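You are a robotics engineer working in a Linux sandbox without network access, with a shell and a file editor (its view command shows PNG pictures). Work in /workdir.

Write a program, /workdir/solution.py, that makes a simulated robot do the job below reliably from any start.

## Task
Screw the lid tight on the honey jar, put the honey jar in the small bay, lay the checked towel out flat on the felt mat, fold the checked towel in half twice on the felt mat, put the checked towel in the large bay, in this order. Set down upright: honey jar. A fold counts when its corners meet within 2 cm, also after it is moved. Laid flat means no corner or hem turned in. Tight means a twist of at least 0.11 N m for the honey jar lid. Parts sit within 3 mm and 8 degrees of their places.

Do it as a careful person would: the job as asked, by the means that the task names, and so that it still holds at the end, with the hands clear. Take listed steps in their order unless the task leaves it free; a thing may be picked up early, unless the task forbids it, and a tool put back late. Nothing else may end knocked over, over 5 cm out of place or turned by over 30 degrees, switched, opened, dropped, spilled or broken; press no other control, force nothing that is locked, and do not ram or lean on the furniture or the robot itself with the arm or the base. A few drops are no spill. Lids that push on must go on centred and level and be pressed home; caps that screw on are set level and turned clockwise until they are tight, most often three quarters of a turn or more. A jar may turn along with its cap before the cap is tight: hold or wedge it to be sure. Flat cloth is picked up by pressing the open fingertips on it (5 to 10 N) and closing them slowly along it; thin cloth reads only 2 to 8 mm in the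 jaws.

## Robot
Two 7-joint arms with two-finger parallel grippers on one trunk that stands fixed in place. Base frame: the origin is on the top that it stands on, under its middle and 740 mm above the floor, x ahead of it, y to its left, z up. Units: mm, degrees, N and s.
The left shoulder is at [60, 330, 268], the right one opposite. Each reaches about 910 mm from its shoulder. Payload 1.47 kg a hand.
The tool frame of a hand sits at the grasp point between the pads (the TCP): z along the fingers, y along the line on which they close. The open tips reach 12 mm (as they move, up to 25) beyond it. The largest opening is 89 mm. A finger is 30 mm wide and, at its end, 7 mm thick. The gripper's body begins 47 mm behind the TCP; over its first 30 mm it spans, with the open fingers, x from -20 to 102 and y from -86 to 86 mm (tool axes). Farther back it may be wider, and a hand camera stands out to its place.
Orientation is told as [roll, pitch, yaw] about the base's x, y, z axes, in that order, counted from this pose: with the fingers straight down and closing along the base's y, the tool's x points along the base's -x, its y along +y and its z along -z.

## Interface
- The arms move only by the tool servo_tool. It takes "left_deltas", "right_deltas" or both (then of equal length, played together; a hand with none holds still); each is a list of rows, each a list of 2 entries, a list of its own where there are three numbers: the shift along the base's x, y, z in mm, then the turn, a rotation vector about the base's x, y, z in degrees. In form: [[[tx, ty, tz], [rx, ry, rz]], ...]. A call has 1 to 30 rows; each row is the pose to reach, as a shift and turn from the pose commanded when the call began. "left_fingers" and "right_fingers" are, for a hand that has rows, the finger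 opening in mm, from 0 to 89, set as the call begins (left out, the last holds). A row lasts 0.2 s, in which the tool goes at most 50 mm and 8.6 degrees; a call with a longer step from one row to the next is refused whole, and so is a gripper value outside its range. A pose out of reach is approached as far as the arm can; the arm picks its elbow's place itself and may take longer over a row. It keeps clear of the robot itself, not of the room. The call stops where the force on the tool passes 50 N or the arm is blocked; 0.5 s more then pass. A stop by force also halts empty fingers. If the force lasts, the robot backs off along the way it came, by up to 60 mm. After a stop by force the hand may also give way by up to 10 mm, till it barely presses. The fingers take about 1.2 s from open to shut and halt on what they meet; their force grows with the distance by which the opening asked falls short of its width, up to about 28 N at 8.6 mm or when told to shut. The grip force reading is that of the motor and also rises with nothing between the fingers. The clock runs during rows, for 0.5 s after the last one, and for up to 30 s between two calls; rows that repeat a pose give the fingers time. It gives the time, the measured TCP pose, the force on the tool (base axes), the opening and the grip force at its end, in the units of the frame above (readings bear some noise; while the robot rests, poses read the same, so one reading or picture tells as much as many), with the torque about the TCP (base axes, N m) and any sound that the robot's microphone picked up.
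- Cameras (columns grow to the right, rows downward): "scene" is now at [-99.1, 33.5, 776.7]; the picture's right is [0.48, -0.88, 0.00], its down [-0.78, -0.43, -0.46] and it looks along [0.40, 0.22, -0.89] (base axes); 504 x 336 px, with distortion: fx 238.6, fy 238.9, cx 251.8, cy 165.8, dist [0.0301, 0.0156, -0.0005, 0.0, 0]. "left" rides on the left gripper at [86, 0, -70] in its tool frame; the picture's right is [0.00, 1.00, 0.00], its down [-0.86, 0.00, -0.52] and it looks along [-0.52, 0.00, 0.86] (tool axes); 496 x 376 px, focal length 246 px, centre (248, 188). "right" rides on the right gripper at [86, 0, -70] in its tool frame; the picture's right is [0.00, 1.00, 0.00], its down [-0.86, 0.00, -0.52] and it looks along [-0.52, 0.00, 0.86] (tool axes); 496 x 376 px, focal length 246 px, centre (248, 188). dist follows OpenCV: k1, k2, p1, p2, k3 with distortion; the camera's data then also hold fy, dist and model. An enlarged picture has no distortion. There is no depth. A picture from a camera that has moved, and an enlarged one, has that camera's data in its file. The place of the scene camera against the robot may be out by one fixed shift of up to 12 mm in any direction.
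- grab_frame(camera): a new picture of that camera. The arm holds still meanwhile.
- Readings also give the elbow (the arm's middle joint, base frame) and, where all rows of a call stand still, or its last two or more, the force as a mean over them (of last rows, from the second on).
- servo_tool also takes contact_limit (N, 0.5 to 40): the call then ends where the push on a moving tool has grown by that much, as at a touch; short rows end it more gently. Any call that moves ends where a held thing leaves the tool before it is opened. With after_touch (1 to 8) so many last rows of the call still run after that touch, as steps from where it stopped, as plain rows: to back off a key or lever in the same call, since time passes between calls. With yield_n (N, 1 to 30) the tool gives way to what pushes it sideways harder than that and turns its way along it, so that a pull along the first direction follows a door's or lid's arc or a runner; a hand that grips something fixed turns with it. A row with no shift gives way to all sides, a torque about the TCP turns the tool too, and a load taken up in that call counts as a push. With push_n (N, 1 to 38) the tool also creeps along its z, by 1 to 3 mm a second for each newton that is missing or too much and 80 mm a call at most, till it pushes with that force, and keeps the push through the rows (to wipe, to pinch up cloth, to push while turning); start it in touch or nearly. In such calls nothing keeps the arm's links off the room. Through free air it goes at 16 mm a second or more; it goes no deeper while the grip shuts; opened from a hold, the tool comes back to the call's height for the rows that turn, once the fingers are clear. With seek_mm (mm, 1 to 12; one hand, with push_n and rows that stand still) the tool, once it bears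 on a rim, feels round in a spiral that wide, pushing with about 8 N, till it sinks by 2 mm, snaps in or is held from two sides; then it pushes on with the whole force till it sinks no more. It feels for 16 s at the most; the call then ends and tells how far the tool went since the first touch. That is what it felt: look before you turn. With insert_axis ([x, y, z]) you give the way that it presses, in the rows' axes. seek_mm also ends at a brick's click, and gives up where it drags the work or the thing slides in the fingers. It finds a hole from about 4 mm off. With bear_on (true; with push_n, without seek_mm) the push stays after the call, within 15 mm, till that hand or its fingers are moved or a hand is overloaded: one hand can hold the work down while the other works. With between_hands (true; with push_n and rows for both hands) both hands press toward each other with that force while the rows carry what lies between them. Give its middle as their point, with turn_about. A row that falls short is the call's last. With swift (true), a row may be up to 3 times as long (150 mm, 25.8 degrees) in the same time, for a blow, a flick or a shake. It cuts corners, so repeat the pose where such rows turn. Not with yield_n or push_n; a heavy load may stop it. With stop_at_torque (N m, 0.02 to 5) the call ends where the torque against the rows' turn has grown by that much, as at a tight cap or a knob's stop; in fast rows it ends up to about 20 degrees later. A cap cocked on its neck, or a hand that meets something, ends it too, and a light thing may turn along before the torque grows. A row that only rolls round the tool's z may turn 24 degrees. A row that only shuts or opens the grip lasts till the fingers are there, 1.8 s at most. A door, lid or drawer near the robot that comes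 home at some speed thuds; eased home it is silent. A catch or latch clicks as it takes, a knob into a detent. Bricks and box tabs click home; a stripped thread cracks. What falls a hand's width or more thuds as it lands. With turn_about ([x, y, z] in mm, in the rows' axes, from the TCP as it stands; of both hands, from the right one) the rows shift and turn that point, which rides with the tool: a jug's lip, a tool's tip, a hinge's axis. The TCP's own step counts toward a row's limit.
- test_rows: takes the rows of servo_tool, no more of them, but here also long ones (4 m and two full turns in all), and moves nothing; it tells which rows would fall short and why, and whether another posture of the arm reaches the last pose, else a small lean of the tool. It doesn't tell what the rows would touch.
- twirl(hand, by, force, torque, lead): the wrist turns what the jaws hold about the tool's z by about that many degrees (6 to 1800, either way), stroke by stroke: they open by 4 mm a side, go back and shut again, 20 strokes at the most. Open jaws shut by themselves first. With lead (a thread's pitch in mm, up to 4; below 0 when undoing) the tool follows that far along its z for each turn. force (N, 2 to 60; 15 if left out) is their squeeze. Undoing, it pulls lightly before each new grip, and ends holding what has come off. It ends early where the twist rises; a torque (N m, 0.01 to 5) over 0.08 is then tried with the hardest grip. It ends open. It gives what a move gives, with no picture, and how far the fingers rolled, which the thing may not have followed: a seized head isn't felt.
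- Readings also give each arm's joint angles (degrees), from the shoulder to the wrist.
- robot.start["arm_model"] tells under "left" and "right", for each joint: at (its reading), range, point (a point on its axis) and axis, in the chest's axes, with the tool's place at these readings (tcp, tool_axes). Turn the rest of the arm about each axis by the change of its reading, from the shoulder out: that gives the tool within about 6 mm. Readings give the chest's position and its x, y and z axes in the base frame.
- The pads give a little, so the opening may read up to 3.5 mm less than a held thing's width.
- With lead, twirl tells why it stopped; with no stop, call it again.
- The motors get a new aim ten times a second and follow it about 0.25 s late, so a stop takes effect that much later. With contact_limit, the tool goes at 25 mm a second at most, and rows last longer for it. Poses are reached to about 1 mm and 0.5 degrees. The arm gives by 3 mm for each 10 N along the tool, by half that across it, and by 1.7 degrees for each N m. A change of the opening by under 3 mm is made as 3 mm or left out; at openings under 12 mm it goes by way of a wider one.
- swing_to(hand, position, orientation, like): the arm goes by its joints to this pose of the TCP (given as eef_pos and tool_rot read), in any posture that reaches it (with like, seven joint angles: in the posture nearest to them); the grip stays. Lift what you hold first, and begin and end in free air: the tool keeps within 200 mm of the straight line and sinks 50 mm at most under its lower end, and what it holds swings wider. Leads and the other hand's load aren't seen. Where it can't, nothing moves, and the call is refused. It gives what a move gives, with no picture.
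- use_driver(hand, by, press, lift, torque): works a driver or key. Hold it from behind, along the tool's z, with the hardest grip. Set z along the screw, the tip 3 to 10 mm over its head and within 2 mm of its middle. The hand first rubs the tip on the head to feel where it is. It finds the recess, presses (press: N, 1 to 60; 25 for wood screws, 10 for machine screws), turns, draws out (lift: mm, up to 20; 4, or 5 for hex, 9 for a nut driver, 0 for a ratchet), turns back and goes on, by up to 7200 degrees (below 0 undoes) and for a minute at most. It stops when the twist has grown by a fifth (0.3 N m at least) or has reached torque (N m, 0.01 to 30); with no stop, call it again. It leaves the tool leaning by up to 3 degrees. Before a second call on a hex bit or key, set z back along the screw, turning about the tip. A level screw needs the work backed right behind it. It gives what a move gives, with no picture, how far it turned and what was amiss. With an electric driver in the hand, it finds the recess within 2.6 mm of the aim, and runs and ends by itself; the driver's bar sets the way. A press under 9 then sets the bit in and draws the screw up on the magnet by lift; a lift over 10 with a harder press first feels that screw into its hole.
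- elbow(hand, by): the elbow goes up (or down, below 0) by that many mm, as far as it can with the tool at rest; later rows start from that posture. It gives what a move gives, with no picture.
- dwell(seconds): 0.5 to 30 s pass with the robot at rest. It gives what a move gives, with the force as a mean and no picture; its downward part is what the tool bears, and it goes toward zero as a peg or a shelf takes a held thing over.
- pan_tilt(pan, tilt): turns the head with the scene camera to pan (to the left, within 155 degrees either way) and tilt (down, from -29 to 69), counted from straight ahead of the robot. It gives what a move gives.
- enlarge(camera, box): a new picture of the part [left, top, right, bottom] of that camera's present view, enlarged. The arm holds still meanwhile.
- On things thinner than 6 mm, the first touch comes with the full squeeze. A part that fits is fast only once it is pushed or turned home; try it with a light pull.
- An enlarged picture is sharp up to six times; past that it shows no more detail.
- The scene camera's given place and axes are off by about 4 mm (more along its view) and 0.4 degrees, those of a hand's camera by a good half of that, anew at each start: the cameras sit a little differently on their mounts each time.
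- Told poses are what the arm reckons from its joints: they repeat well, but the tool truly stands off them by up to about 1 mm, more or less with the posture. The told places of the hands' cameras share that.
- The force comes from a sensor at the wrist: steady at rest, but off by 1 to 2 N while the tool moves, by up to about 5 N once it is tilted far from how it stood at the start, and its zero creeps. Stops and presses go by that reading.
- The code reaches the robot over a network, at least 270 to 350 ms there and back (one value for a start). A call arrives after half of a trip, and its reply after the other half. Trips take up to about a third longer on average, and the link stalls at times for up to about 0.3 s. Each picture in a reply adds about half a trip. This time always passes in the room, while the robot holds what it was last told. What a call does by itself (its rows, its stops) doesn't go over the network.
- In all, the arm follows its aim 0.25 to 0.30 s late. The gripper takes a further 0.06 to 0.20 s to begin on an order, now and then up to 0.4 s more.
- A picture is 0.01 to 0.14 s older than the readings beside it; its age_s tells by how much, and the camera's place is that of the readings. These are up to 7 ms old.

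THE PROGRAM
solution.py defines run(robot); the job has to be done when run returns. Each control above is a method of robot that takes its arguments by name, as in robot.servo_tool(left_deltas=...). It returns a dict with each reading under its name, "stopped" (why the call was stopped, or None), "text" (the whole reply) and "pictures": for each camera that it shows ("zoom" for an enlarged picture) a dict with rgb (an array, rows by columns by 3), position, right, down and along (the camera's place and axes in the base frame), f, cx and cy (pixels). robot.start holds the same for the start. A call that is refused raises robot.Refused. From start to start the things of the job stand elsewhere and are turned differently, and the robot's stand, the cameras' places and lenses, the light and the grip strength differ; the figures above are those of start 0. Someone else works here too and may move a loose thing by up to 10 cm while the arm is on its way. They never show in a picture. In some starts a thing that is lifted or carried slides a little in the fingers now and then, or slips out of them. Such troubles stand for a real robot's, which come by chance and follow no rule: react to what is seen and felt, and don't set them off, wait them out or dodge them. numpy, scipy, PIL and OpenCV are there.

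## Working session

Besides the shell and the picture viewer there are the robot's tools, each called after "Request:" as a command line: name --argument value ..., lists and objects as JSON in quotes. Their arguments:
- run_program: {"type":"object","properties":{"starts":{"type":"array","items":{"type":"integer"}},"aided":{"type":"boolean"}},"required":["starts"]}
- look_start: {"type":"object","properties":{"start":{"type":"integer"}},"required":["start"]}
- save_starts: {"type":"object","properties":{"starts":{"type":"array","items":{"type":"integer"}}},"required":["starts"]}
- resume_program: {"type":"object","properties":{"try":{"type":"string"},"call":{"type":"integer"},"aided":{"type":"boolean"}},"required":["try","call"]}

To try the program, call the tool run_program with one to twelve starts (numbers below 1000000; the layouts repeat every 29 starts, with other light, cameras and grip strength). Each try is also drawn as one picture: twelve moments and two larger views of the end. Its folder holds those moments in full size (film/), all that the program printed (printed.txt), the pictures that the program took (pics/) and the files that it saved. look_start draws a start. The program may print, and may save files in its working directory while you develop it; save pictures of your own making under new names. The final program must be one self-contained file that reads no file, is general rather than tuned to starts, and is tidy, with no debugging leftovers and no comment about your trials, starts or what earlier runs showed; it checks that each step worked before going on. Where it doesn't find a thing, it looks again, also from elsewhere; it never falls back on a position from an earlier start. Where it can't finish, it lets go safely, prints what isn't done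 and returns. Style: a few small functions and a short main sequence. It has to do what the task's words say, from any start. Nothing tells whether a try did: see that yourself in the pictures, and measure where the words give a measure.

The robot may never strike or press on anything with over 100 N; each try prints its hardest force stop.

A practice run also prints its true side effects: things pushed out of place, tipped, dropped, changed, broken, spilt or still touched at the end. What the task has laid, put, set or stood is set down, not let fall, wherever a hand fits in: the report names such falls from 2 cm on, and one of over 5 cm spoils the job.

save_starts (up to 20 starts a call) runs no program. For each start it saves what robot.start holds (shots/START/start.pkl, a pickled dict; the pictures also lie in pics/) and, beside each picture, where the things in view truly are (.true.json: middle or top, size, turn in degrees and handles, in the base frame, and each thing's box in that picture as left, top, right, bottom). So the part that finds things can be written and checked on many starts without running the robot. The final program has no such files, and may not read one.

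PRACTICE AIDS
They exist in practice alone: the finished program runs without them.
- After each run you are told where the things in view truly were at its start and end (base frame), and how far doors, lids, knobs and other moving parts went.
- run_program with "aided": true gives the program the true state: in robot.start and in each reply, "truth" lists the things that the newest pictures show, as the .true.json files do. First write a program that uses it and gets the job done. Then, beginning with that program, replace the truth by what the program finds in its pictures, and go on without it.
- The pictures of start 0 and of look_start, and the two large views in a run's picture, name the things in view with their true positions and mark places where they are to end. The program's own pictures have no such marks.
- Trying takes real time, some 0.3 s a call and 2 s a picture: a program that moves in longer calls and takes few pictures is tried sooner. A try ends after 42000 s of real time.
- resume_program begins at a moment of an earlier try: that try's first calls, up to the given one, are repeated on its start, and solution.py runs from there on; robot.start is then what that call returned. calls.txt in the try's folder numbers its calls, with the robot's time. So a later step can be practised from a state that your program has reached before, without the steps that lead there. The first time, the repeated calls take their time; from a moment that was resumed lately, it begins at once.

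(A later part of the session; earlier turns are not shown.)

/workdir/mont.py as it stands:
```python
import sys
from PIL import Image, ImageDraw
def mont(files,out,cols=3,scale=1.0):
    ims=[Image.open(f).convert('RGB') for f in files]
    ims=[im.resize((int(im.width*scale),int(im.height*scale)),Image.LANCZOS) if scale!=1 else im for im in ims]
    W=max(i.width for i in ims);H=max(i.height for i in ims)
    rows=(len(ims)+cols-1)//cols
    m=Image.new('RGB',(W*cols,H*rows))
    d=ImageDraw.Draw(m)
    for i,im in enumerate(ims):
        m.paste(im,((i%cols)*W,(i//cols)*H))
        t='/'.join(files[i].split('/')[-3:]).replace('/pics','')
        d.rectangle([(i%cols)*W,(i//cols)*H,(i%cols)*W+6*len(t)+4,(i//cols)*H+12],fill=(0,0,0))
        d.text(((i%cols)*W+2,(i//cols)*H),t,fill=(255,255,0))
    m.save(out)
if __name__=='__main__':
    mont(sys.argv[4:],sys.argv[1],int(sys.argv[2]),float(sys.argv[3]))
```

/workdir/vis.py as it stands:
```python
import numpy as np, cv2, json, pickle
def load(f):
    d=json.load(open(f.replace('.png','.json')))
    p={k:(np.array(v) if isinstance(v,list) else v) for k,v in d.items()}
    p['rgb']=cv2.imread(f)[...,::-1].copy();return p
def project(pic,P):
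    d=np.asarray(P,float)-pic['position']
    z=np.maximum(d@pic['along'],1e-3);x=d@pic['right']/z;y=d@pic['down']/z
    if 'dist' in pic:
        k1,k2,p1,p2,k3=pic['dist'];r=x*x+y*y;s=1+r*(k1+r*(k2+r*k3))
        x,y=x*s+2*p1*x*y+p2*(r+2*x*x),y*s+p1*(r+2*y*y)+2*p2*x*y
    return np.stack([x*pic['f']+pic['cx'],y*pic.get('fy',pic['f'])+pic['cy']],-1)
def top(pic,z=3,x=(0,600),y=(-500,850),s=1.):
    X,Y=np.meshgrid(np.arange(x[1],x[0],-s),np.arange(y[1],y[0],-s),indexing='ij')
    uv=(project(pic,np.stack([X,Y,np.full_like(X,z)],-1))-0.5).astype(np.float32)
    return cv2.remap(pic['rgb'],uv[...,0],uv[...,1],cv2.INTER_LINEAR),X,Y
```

View /workdir/tmp/m.png

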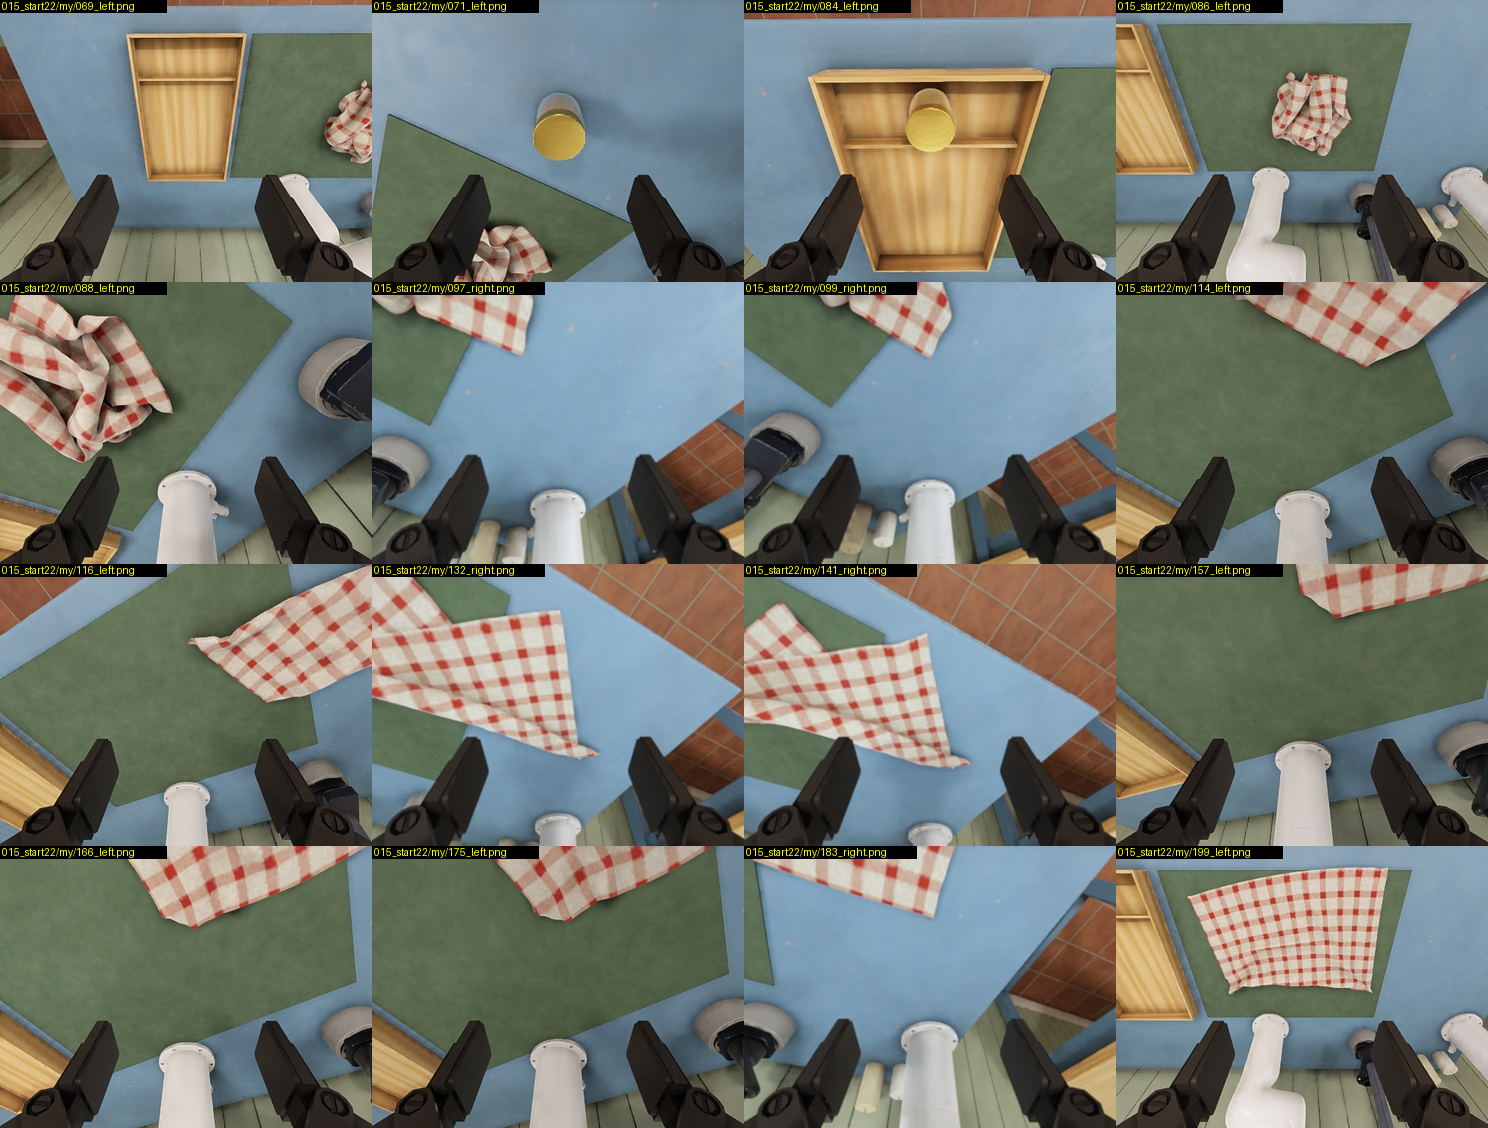

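```bash
cd /workdir && cat > tmp/lg.sh <<'EOF'
#!/bin/bash
# lg.sh run start from to : compact log
awk -v a=$3 -v b=$4 '/^#/{n=substr($1,2)+0} n>=a&&n<=b' /workdir/runs/$1_start$2/log.txt | grep -v "bay\|felt mat\|gift tray\|candle" | sed -E 's/ el\[[^]]*\]//; s/ T\[[^]]*\]//; s/ r=[0-9]+//; s/servo_tool //; s/checked towel //; s/; the commanded.*//; s/\.[0-9]?( |\])/\1/g; s/_fingers//g; s/, /,/g' | tr -s ' ' | tr '\n' ' ' | sed 's/#/\n#/g'; echo
EOF
chmod +x tmp/lg.sh; sed -i 's/s\/\\.\[0-9\]?( |\\\])\/\\1\/g; //' tmp/lg.sh; tmp/lg.sh 015 22 122 199 | grep -v "travel<look\|withdraw\|grab_frame" | cut -c1-330
```

```text
#122 t=242.4 carry<carry_edge   l [379.8 199.9 335.4] [ 0 0 -90] F[-0.4 -0.2 -0.2] w=3.1/22.3 j7=110  r [ 380.2 -200.1 334. ] [ 0 0 -90] F[-0.4 0.2 0.1] w=3.1/2.1 j7=-63  * [[379,227,313],[349,-94,42],[381,-232,318],[381,125,85]] open=0.24 top=336 
#123 t=245.4 stretch<hold_diagonal contact_limit=2.5  l [380.1 252.2 335.2] [ 0 0 -90] F[-0.6 -0.5 -0.1] w=3.1/21.6 j7=105  r [ 380. -252.9 333.6] [ 0 0 -90] F[-0.2 1. 0. ] w=3.1/2.6 j7=-68  * [[380,279,313],[369,-83,71],[381,-285,318],[383,108,105]] open=0.15 top=335 >>> span 505.1882553457648 
#124 t=248.8 carry<carry_edge   l [598.9 244.9 154.6] [ 0 0 -90] F[-0.6 0. -0.1] w=3.1/22.2 j7=97  r [ 598.2 -245.7 154.4] [ 0 0 -90] F[-0.4 0.6 0. ] w=3.1/2.2 j7=-87  * [[598,271,132],[570,-87,-113],[600,-278,139],[637,100,-46]] open=0.18 top=155 
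#125 t=251.6 carry<carry_edge   l [338.1 245.5 113.4] [ 0 0 -90] F[-0.3 -0.1 0. ] w=3.1/22.5 j7=107  r [ 338.7 -244.5 115.3] [ 0 0 -90] F[-0.1 0.6 0.2] w=3.1/2.6 j7=-64  * [[338,272,91],[542,-83,1],[340,-276,99],[502,109,4]] open=0.43 top=114 
#126 t=253.1 carry<drop_end   r [ 338.4 -244.7 44.6] [ 0 0 -90] F[-0.3 0.4 0.4] w=3.1/1.9 j7=-66  * [[338,272,91],[540,-83,1],[340,-277,29],[502,109,4]] open=0.44 top=114 
#127 t=255.2 release<drop_end right=46  r [ 338. -244.6 44.5] [ 0 0 -90] F[-0.1 0.3 0.3] w=46.5/0.0 j7=-66  * [[338,272,91],[539,-81,1],[351,-275,4],[503,110,4]] open=0.45 top=114 
#128 t=256.4 release<drop_end   r [ 338.4 -244.9 89.8] [ 0 0 -90] F[-0.3 0.4 0.1] w=46.5/0.0 j7=-64 
#133 t=264.9 pinch<pinch_tip right=40  r [511.3 -75.6 101. ] [ 0 0 166] F[-0.3 0.4 0.5] w=40.3/0.0 j7=42 
#134 t=266.4 pinch<pinch_tip   r [511.1 -75.8 29.7] [ 0 0 166] F[0. 0.4 0.5] w=40.3/0.0 j7=42 
#135 t=267.7 pinch<pinch_tip push_n=7 right=40  r [510.9 -75.6 26.3] [ 0 0 166] F[-0.6 0.2 3.1] w=40.3/0.1 j7=42  * [[338,272,91],[540,-81,1],[351,-275,4],[503,110,4]] open=0.45 top=114 
#136 t=270.8 pinch<pinch_tip push_n=7 right=0  r [512.5 -74.3 26.3] [ 0 0 166] F[-0.9 -0.6 8.5] w=0.0/18.2 j7=42  * [[338,272,91],[547,-78,1],[371,-270,1],[503,110,4]] open=0.44 top=114 
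#137 t=272.0 pinch<pinch_tip   r [510.1 -75.6 35.6] [ 0 0 166] F[-0.2 0.3 0.2] w=0.0/17.7 j7=42  * [[338,272,91],[553,-69,1],[371,-270,1],[503,110,4]] open=0.45 top=114 
#138 t=273.7 pinch_tip<hold_long_edge right=40  r [510.3 -75.5 35.7] [ 0 0 166] F[0.1 0.4 0. ] w=40.0/0.0 j7=42 
#142 t=280.1 pinch<pinch_tip right=40  r [519.7 -65. 99.5] [ 0 0 171] F[0.2 0.2 0.3] w=40.3/0.0 j7=38 
#143 t=281.6 pinch<pinch_tip   r [521.5 -64.8 31.4] [ 0 0 172] F[-0.2 0.5 0.5] w=40.3/0.0 j7=37 
#144 t=282.8 pinch<pinch_tip push_n=7 right=40  r [521.3 -64.9 26. ] [ 0 0 172] F[-0.6 -0.1 2.8] w=40.3/0.5 j7=37 
#145 t=289.1 pinch<pinch_tip push_n=7 right=0  r [522.4 -63.3 26.7] [ 0 0 172] F[-0.3 -0.1 6.9] w=2.8/4.5 j7=38  * [[338,272,91],[550,-60,14],[392,-266,2],[503,110,4]] open=0.43 top=114 
#146 t=290.2 pinch<pinch_tip   r [520.8 -64.3 36.2] [ 0 0 172] F[-0.3 0.5 -0.1] w=2.8/4.1 j7=38  * [[338,272,91],[548,-60,24],[397,-265,1],[503,110,4]] open=0.43 top=114 
#147 t=293.0 carry<carry_edge   l [319.2 169.4 355.2] [ 0 0 -135] F[-0.5 0. -0.2] w=3.1/21.4 j7=77  r [ 320.2 -170.8 354.7] [ 0 0 135] F[-0.1 0.5 -0.4] w=2.8/4.5 j7=75  * [[338,189,333],[345,-184,344],[284,-228,71],[316,212,106]] open=0.21 top=355 
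#148 t=295.2 stretch<hold_long_edge contact_limit=2.5  l [319.6 192.8 354.9] [ 0 0 -135] F[-0.2 -1.5 0. ] w=3.1/22.3 j7=75  r [ 320. -193. 354.6] [ 0 0 135] F[ 0.2 1.6 -0.1] w=2.8/4.5 j7=73  * [[338,212,332],[345,-206,343],[348,-200,49],[319,232,106]] open=0.15 top=355 >>> span 385.64893122834536 
#149 t=297.2 carry<carry_edge   l [203.7 184.7 343.8] [ -13 0 -136] F[-0.5 -0.4 0.2] w=3.1/22.4 j7=84  r [ 204.5 -185.6 344. ] [ 13 0 135] F[0.1 0.5 0.1] w=2.8/3.6 j7=82  * [[219,208,322],[227,-200,331],[233,-210,41],[213,234,100]] open=0.16 top=343 
#150 t=302.3 carry<carry_edge   l [598.8 188.6 50. ] [ 0 0 -135] F[-0.5 -0.2 0.2] w=3.1/21.4 j7=54  r [ 598. -188.7 49.3] [ 0 0 135] F[-0.1 0.5 0. ] w=2.8/4.5 j7=57  * [[618,207,27],[622,-202,38],[318,-238,3],[357,178,4]] open=0.82 top=50 
#151 t=304.6 release<lay_outward left=46 right=46  l [598.5 188.8 49.8] [ 0 0 -135] F[-0.6 0. 0.2] w=45.6/0.0 j7=54  r [ 597.8 -188.8 49.3] [ 0 0 135] F[-0.3 0.3 0.1] w=45.9/0.1 j7=57  * [[608,206,-26],[575,-207,-61],[318,-238,3],[357,178,4]] open=0.8 top=30 
#152 t=305.9 release<lay_outward   l [597.9 189.1 94.8] [ 0 0 -135] F[-0.6 0.1 -0.1] w=45.6/0.0 j7=55  r [ 598. -188.4 94.5] [ 0 0 135] F[-0.2 0.4 -0.2] w=45.9/0.0 j7=57  * [[608,206,-26],[581,-208,-60],[318,-238,3],[357,178,4]] open=0.8 top=30 
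#158 t=314.8 pinch<pinch_tip left=40  l [345. 166.1 100.2] [ 0 0 144] F[-0.6 0. 0.2] w=40.3/0.2 j7=-7 
#159 t=316.3 pinch<pinch_tip   l [344.7 166.7 30. ] [ 0 0 144] F[-0.5 -0.2 0.4] w=40.3/0.1 j7=-6  * [[608,206,-26],[581,-208,-60],[318,-238,3],[357,179,4]] open=0.8 top=30 
#160 t=318.2 pinch<pinch_tip push_n=7 left=40  l [345.2 166.7 28.5] [ 0 0 144] F[-3.2 1.6 8.5] w=40.9/1.3 j7=-6  * [[608,206,-26],[582,-208,-60],[318,-238,3],[357,179,4]] open=0.8 top=30 
#161 t=324.5 pinch<pinch_tip push_n=7 left=0  l [346.8 165.9 29.6] [ 0 1 144] F[0.4 2.9 8.6] w=1.1/1.5 j7=-7  * [[603,204,-35],[583,-208,-60],[316,-234,4],[350,173,3]] open=0.81 top=25 
#162 t=325.7 pinch<pinch_tip   l [344.1 166.6 37.2] [ 0 0 144] F[-0.6 0.1 0.1] w=0.3/0.0 j7=-7  ! stopped in row 1 (left hand): the held thing left the tool  * [[603,204,-35],[583,-208,-60],[316,-234,4],[347,176,4]] open=0.82 top=24 
#163 t=327.6 pinch_tip<lay_inward left=40  l [344.3 166.7 37.3] [ 0 0 144] F[-0.6 0.1 0. ] w=39.5/0.0 j7=-7 
#167 t=333.1 pinch<pinch_tip left=40  l [340.7 162.3 101.1] [ 0 0 149] F[-0.2 0.1 0.2] w=39.5/0.1 j7=-2 
#168 t=334.6 pinch<pinch_tip   l [338.9 162.9 29.5] [ 0 0 149] F[-0.4 0.4 1.4] w=39.5/0.3 j7=0 
#169 t=335.9 pinch<pinch_tip push_n=7 left=40  l [339.3 162.9 28.6] [ 0 0 149] F[-3.5 2.1 10.9] w=40.3/1.9 j7=0  * [[603,204,-35],[583,-208,-60],[316,-234,4],[347,176,3]] open=0.82 top=24 
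#170 t=338.2 pinch<pinch_tip push_n=7 left=0  l [340.2 162.2 29.3] [ 0 0 149] F[-0.3 0.8 7. ] w=0.0/16.0 j7=0  * [[590,226,-44],[583,-210,-60],[317,-235,4],[342,166,3]] open=0.81 top=23 
#171 t=339.5 pinch<pinch_tip   l [338.5 162.8 37.1] [ 0 0 149] F[-0.5 0.1 0.2] w=0.0/16.2 j7=0  ! stopped in row 1 (left hand): the held thing left the tool  * [[590,226,-44],[583,-210,-60],[317,-235,4],[342,166,4]] open=0.82 top=23 
#172 t=341.4 pinch_tip<lay_inward left=40  l [338.7 162.8 37.1] [ 0 0 149] F[-0.5 0. 0.1] w=40.0/0.1 j7=0 
#176 t=347.2 pinch<pinch_tip left=40  l [353.9 168. 100.4] [ 0 0 120] F[-0.5 0.2 0.1] w=40.0/0.0 j7=-31 
#177 t=348.7 pinch<pinch_tip   l [354.6 168.1 30.4] [ 0 0 120] F[-0.6 0.1 0.5] w=40.0/0.0 j7=-31 
#178 t=349.9 pinch<pinch_tip push_n=7 left=40  l [354.9 167.7 28.5] [ 0 0 120] F[-3.2 1.9 9.5] w=40.3/1.6 j7=-31 
#179 t=356.2 pinch<pinch_tip push_n=7 left=0  l [357.2 167.1 30.1] [ 0 0 120] F[1.2 0.4 5.9] w=2.8/5.5 j7=-31  * [[588,237,-27],[584,-210,-60],[316,-234,3],[354,173,3]] open=0.82 top=24 
#180 t=357.3 pinch<pinch_tip   l [354.2 167.8 36.5] [ 0 0 120] F[-0.7 0.1 0. ] w=2.5/4.5 j7=-31  * [[593,238,-19],[584,-210,-60],[316,-234,3],[352,173,4]] open=0.82 top=26 
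#184 t=363.9 pinch<pinch_tip right=40  r [ 334. -210.1 101.2] [ 0 0 -131] F[0. 0.2 0.2] w=40.0/0.2 j7=-24 
#185 t=365.5 pinch<pinch_tip   r [ 334.6 -211.3 30.1] [ 0 0 -130] F[-0.1 0.1 0.1] w=40.0/0.1 j7=-25 
#186 t=366.8 pinch<pinch_tip push_n=7 right=40  r [ 335.3 -211.2 26.1] [ 0 0 -130] F[-0.3 -0.1 2.7] w=40.0/0.3 j7=-25  * [[592,238,-20],[583,-210,-60],[317,-234,4],[352,173,4]] open=0.82 top=26 
#187 t=369.9 pinch<pinch_tip push_n=7 right=0  r [ 335.8 -209.9 26.4] [ 0 0 -130] F[-0.3 0.7 6.7] w=2.5/22.2 j7=-24  * [[592,238,-20],[578,-218,-48],[317,-233,13],[352,173,4]] open=0.78 top=28 
#188 t=371.0 pinch<pinch_tip   r [ 334.4 -211.5 37.4] [ 0 0 -130] F[-0.1 0.2 -0.2] w=2.5/21.9 j7=-24  * [[592,238,-20],[579,-217,-49],[316,-234,24],[352,173,4]] open=0.78 top=27 
#189 t=376.9 carry<carry_edge   l [588.1 408.8 95. ] [ 0 0 135] F[-0.6 0. 0.1] w=2.5/4.7 j7=-60  r [589.1 29.6 94.9] [ 0 0 -135] F[-0.3 0.3 -0.2] w=2.5/21.8 j7=-10  * [[596,459,-188],[626,13,-203],[569,9,81],[582,435,45]] open=0.14 top=81 
#190 t=381.5 carry<carry_edge   l [236.5 403.4 39.4] [ 0 -21 135] F[-0.1 -0.6 1.1] w=2.5/4.5 j7=-30  r [229.5 29.7 35.5] [ 0 0 -135] F[ 0.4 0.6 -0.1] w=2.5/22.3 j7=22  * [[473,486,7],[529,34,3],[209,9,22],[230,434,17]] open=0.83 top=33 
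#191 t=384.4 release<lay_inward left=46 right=46  l [236.6 403.4 39.5] [ 0 -21 135] F[-0.7 -0.1 0.7] w=45.9/0.1 j7=-30  r [229.9 29.8 34.4] [ 0 0 -135] F[0.1 0.1 0. ] w=45.6/0.1 j7=22  * [[473,486,8],[529,34,3],[211,8,15],[232,437,4]] open=0.84 top=29 
#192 t=385.7 release<lay_inward   l [236.6 403.4 83.5] [ 0 -21 135] F[-0.9 -0.1 0.5] w=45.9/0.0 j7=-35  r [229.2 29. 79.6] [ 0 0 -135] F[-0.4 0.3 -0.6] w=45.6/0.1 j7=19 
#195 t=391.2 swing_to travel<park   r [ 339.5 -580.2 250.3] [ 0 0 138] F[-0.5 0. -0.1] w=45.6/0.1 j7=0 
#196 t=393.1 travel<park right=89  r [ 340. -580.1 249.6] [ 0 0 138] F[-0.4 0.2 -0.1] w=88.8/0.1 j7=0 
```

```bash
cd /workdir && python3 - <<'EOF'
import vis,cv2,numpy as np
p=vis.load('runs/015_start22/my/199_left.png');a,_,_=vis.top(p,3,(150,580),(-60,560),0.6)
q=vis.load('runs/015_start22/my/132_right.png');b,_,_=vis.top(q,3,(200,630),(-350,50),0.6)
cv2.imwrite('tmp/m.png',np.hstack([a,b])[...,::-1])
EOF
```

```text
(no output)
```

View /workdir/tmp/m.png

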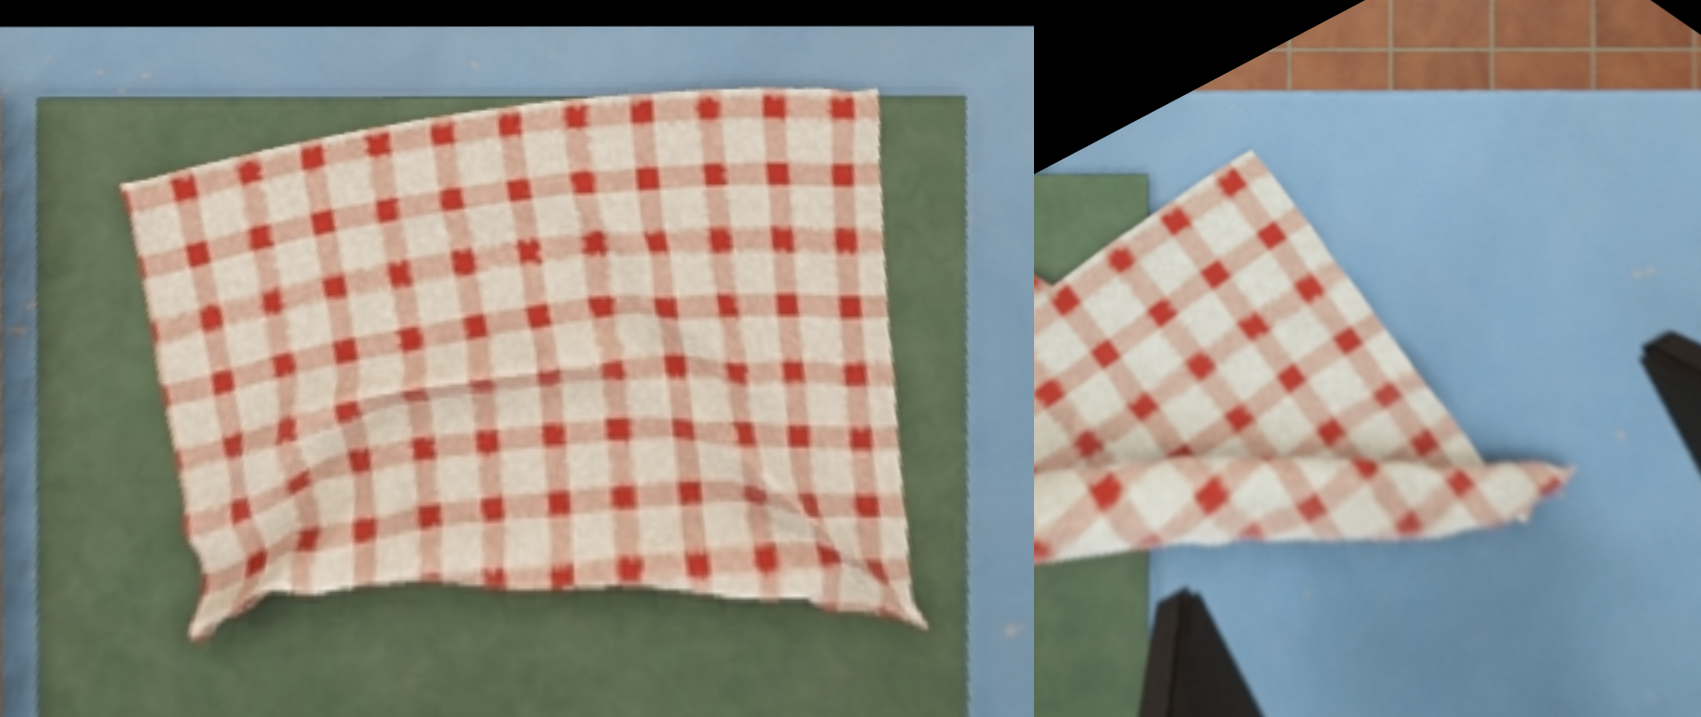

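```bash
cd /workdir && for s in 3 5 6 8 16 22; do grep "^#" runs/015_start$s/log.txt | tail -1 | cut -c1-30; done; for s in 3 5 6 8 16; do echo == $s; tmp/lg.sh 015 $s 60 999 | grep -E "push_n=7 (left|right)=0|stretch|carry<trail|TROUB|left the tool" | sed -E 's/pinch<pinch_tip push_n=7//; s/carry<trail_and_change_hands/trail/; s/ j7=[-0-9]+//g; s/ top=[0-9]+//' | cut -c1-250; done; python3 mont.py tmp/m.png 5 0.6 $(ls runs/015_start3/my/*.png | tail -5) $(ls runs/015_start5/my/*.png | tail -5) $(ls runs/015_start6/my/*.png | tail -7 | head -5) $(ls runs/015_start8/my/*.png | tail -6 | head -5) $(ls runs/015_start16/my/*.png | tail -5)
```

```text
#159 t=305.4 r=1813 servo_tool
#122 t=229.6 r=1034 grab_frame
#150 t=301.4 r=1973 grab_frame
#103 t=194.0 r=881 grab_frame 
#167 t=341.7 r=2436 servo_tool
#199 t=397.4 r=2673 grab_frame
== 3
#121 t=226.9  left=0  l [262. 127.1 28.9] [ 0 0 -154] F[ 1.5 -0.7 5. ] w=2.8/21.7  * [[234,113,9],[281,251,4],[437,284,4],[399,149,22]] open=0.24 
#123 t=233.3 trail   l [ 314.5 -139.7 588.1] [ 14 -24 -93] F[-1.6 0.3 -1.8] w=2.8/21.7  * [[317,-177,585],[362,-151,182],[335,-31,74],[283,-111,307]] open=0.11 
#124 t=237.8 trail   l [319.5 350.1 108.7] [ 0 0 -90] F[-0.1 0.5 0.6] w=2.8/22.0  * [[319,317,91],[380,46,4],[311,-7,4],[280,170,25]] open=0.3 
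#138 t=257.8  right=0  r [298.2 20.8 30.9] [ 1 0 -68] F[2.2 1. 6.6] w=2.5/22.2  * [[320,317,91],[377,41,4],[311,-7,4],[279,169,24]] open=0.3 
#146 t=275.5 trail   r [314.1 140.1 586. ] [ 14 24 -87] F[ 0. 0. -0.5] w=2.5/21.8  * [[369,215,153],[284,171,488],[294,152,404],[361,133,143]] open=0.09 
#147 t=280.1 trail   r [ 319.7 -350. 110.1] [ 0 0 -90] F[-0.2 0. -0.1] w=2.5/22.3  * [[407,57,4],[323,-327,1],[345,-278,1],[316,3,4]] open=0.29 
#155 t=296.2  left=0  l [300.4 46.6 30.5] [ 0 0 114] F[-2. 1.6 7. ] w=4.0/6.7  * [[385,79,10],[323,-327,1],[345,-278,1],[316,3,4]] open=0.28 
#158 t=302.1 stretch<hold_diagonal contact_limit=2.5  l [380.5 230.7 334.3] [ 0 0 90] F[-0.1 0.9 0.5] w=0.0/8.2  r [ 380.8 -231.6 334.2] [ 0 0 -90] F[-0.3 0.2 -0.3] w=2.5/21.5  ! stopped in row 2 (left hand): the held thing left the tool  * [[390,-22
#159 t=305.4 carry<carry_edge   l [599.8 224.1 154.8] [ 0 0 90] F[0. 0.5 0.8] w=0.0/17.7  r [ 600. -223.7 154. ] [ 0 0 -90] F[-0.3 -0.2 -0.1] w=1.9/21.8  * [[404,-52,6],[619,-232,43],[612,-236,-53],[354,-56,4]] open=0.23 >>> TROUBLE the towel is not 
== 5
#91 t=180.9  left=0  l [463.7 201.8 29.9] [ 0 0 158] F[0. 2.3 6.3] w=0.0/22.8  * [[257,125,4],[292,246,4],[416,311,23],[487,185,4]] open=0.27 
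#92 t=182.1 pinch<pinch_tip   l [461.5 201. 36.7] [ 0 0 158] F[-0.3 0. 0.2] w=0.0/22.3  ! stopped in row 1 (left hand): the held thing left the tool  * [[257,125,4],[292,246,4],[416,310,23],[488,184,4]] open=0.27 
#100 t=195.1  left=0  l [461.1 199. 30.2] [ 0 0 154] F[0.5 3.1 7.4] w=0.0/19.6  * [[257,125,4],[292,246,4],[416,310,23],[482,172,4]] open=0.28 
#101 t=196.4 pinch<pinch_tip   l [457.6 197.7 36.3] [ 0 0 154] F[-0.4 0.2 -0.5] w=0.0/19.2  ! stopped in row 1 (left hand): the held thing left the tool  * [[257,125,4],[292,246,4],[416,310,23],[484,171,4]] open=0.28 
#109 t=208.5  left=0  l [454.4 191.9 30.9] [ -1 0 148] F[0.4 2.7 7.4] w=1.7/27.9  * [[257,125,4],[292,246,4],[416,313,20],[481,167,4]] open=0.28 
#111 t=214.9 trail   l [ 314.8 -139.7 587.7] [-14 24 87] F[-0.3 0. -0.8] w=1.7/27.5  * [[313,-138,258],[387,-109,155],[276,-135,254],[266,-125,446]] open=0.12 
#112 t=219.4 trail   l [320.1 349.6 109.2] [ 0 0 90] F[-0.2 -0.4 -0.4] w=1.7/27.8  * [[333,120,4],[369,65,4],[274,95,4],[279,311,4]] open=0.29 
#122 t=229.6 grab_frame look<locate_tip camera=right >>> TROUBLE no corner of the towel was found ['spread','hold_diagonal','trail_and_change_hands','pinch_tip','locate_tip'] 
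== 6
#75 t=148.6  left=0  l [268.2 103.3 29.1] [ 1 0 -143] F[ 2.4 -1.4 7. ] w=3.3/6.6  * [[243,83,12],[272,225,4],[409,278,4],[403,172,4]] open=0.21 
#77 t=155.7 trail   l [ 314.9 -140. 588. ] [ 14 -24 -93] F[ 0.2 0.1 -0.9] w=3.0/6.2  * [[317,-175,586],[360,-43,184],[291,-87,64],[303,-173,300]] open=0.09 
#78 t=160.1 trail   l [319.6 349.6 109.4] [ 0 0 -90] F[ 0.4 -0.2 -0.1] w=3.3/6.4  * [[320,319,92],[370,75,5],[308,-58,6],[347,140,30]] open=0.34 
#86 t=178.5  right=0  r [300.4 -29.5 29.1] [ 0 0 -76] F[-0.1 -0.1 5.6] w=2.2/10.9  * [[320,318,92],[364,70,5],[305,-48,17],[348,140,28]] open=0.33 
#94 t=195.3 trail   r [314.4 140.4 588.9] [ 14 24 -87] F[ 0. 0.2 -0.5] w=2.2/10.6  * [[295,171,46],[333,209,290],[318,126,572],[350,57,172]] open=0.1 
#95 t=199.7 trail   r [ 319.8 -350. 108.7] [ 0 0 -90] F[ 0. 0.2 -0.3] w=2.2/10.5  * [[280,157,12],[297,-180,1],[320,-371,98],[327,-49,4]] open=0.36 
#103 t=215.1  left=0  l [277.1 128.1 30.3] [ 0 0 77] F[ 0.9 -1.2 5.9] w=4.1/27.6  * [[280,146,21],[297,-180,1],[321,-370,99],[327,-49,4]] open=0.35 
#106 t=222.6 stretch<hold_diagonal contact_limit=2.5  l [380.2 252.3 335. ] [ 0 0 90] F[ 0.4 -0.3 -0.1] w=4.1/27.9  r [ 379.9 -252.9 334.1] [ 0 0 -90] F[-0.4 0.7 -0.2] w=2.2/10.7  * [[380,271,325],[369,-89,63],[380,-274,324],[388,117,123]] open=0.16 
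#121 t=251.8  right=0  r [530.9 -80.5 28.9] [ 0 0 166] F[-1.3 -1.6 6.8] w=1.1/1.5  * [[343,265,105],[562,-77,1],[377,-262,23],[503,114,4]] open=0.46 
#122 t=253.0 pinch<pinch_tip   r [529.3 -81.2 36.2] [ 0 0 166] F[ 0. 0. -0.3] w=0.7/0.1  ! stopped in row 1 (right hand): the held thing left the tool  * [[343,265,105],[565,-78,1],[377,-262,23],[502,122,5]] open=0.48 
#130 t=269.3  right=0  r [534.4 -72.9 29. ] [ 0 0 168] F[-0.7 -0.6 7.8] w=2.2/7.5  * [[343,265,105],[568,-70,1],[395,-256,24],[506,118,4]] open=0.46 
#133 t=276.2 stretch<hold_long_edge contact_limit=2.5  l [319.7 196.6 354.8] [ 0 0 45] F[ 0. -1.4 -0.1] w=4.1/28.0  r [ 320.8 -195. 355.5] [ 0 0 135] F[-0.2 1.6 -0.3] w=2.2/6.6  * [[332,210,345],[338,-209,308],[325,-218,64],[354,-24,267]] open=0.17 >
#150 t=301.4 grab_frame look<locate_tip camera=left >>> TROUBLE no corner of the towel was found ['spread','lay_inward','pinch_tip','locate_tip'] 
== 8
#90 t=173.0  left=0  l [132.5 92.2 29.7] [ 0 0 -177] F[ 0.4 -0.2 1.3] w=3.6/10.7  * [[108,91,9],[193,174,4],[348,160,12],[348,46,4]] open=0.25 
#92 t=179.3 trail   l [ 314.8 -140.7 587.9] [ 14 -24 -93] F[-0.9 1.3 -0.6] w=3.6/11.7  * [[317,-171,580],[333,-103,351],[315,-148,194],[358,-144,304]] open=0.07 
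#93 t=184.0 trail   l [319.6 350.1 108.7] [ 0 0 -90] F[0.4 0.1 0. ] w=3.6/11.1  * [[319,325,89],[309,247,5],[275,49,7],[355,214,4]] open=0.25 
#103 t=194.0 grab_frame look<locate_tip camera=right >>> TROUBLE no corner of the towel was found ['spread','hold_diagonal','trail_and_change_hands','pinch_tip','locate_tip'] 
== 16
#84 t=165.2  left=0  l [123.1 95.8 29.8] [ 0 0 44] F[-0.2 -1.1 5.4] w=10.9/25.3  * [[111,78,13],[138,210,4],[267,272,4],[229,126,25]] open=0.2 
#86 t=171.5 trail   l [ 314.3 -140.4 588.1] [-14 24 87] F[ 0.3 -0.4 -0.4] w=10.9/25.2  * [[318,-159,594],[295,-192,144],[284,-95,33],[380,-146,289]] open=0.09 
#87 t=176.0 trail   l [319.7 350. 109. ] [ 0 0 90] F[-0.3 -0.4 0.1] w=10.9/26.0  * [[324,335,110],[368,37,4],[287,-82,4],[386,81,4]] open=0.39 
#95 t=188.6  right=0  r [260.5 -85. 30.5] [ 0 0 -88] F[-0.2 0.4 6.6] w=7.3/23.9  * [[324,334,110],[366,32,4],[277,-88,3],[386,81,4]] open=0.36 
#103 t=205.3 trail   r [313.9 139.7 588.3] [ 14 24 -87] F[ 0.1 0.7 -0.5] w=2.6/13.1  * [[320,221,110],[280,130,445],[330,148,548],[329,141,174]] open=0.06 
#104 t=209.7 trail   r [ 319.4 -350.2 109.1] [ 0 0 -90] F[-0.2 0.6 -0.4] w=2.6/12.5  * [[251,117,15],[274,-254,4],[315,-361,66],[318,-19,4]] open=0.31 
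#112 t=222.3  left=0  l [248.8 88.5 29.2] [-1 0 86] F[-0.2 2.2 11.9] w=4.0/6.4  * [[251,112,19],[274,-254,4],[316,-361,66],[318,-19,4]] open=0.3 
#115 t=229.0 stretch<hold_diagonal contact_limit=2.5  l [379.4 251.8 334.5] [ 0 0 90] F[-0.3 -2. 0. ] w=3.3/5.2  r [ 380.3 -252.1 333.6] [ 0 0 -90] F[ 0.2 2.9 -0.1] w=2.6/12.5  * [[380,275,324],[383,-150,189],[375,-263,291],[387,90,92]] open=0.14 >>>
#130 t=260.6  right=0  r [ 289.7 -130.4 30.3] [ 0 0 156] F[-1.1 1. 6.8] w=0.3/0.9  * [[246,267,107],[323,-137,4],[234,-254,16],[428,96,8]] open=0.4 
#131 t=261.7 pinch<pinch_tip   r [ 288.3 -131. 37.9] [ 0 0 156] F[ 0.3 0.3 -0.2] w=0.3/0.1  ! stopped in row 1 (right hand): the held thing left the tool  * [[246,267,107],[325,-135,4],[236,-253,16],[428,96,8]] open=0.4 
#140 t=280.9  right=0  r [ 295.6 -122.1 30.5] [ 0 0 156] F[0.5 0.7 6.9] w=2.6/12.0  * [[246,267,107],[326,-128,16],[237,-252,16],[428,96,8]] open=0.4 
#143 t=287.0 stretch<hold_long_edge contact_limit=2.5  l [320.2 195.4 354.8] [ 0 0 45] F[-0.2 -1.6 0.2] w=3.3/4.4  r [ 319.9 -196. 354.1] [ 0 0 135] F[ 0. 1.8 -0.1] w=2.6/12.1  * [[337,212,344],[346,-213,342],[306,-239,72],[294,200,56]] open=0.14 >>>
#156 t=316.5  left=0  l [244.8 187.3 29.8] [ 0 -2 132] F[-0.3 0.1 2.9] w=2.0/3.5  * [[479,221,-55],[480,-232,-60],[280,-210,10],[227,211,5]] open=0.76 
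#164 t=333.2  right=0  r [ 262.1 -167.5 29.5] [ 0 0 -141] F[-1.3 -2.2 11.3] w=2.6/6.9  * [[476,219,-60],[482,-236,-39],[262,-204,5],[229,204,16]] open=0.74 
#167 t=341.7 carry<carry_edge   l [277.2 243.7 69.5] [ 0 -2 135] F[-0.4 0.1 0.2] w=0.7/0.0  r [ 277.9 -111.3 70.4] [ 0 0 -135] F[0.3 0.4 0. ] w=2.6/7.4  ! stopped in row 11 (left hand): the held thing left the tool  * [[470,200,-160],[494,-88,-66],[2
```

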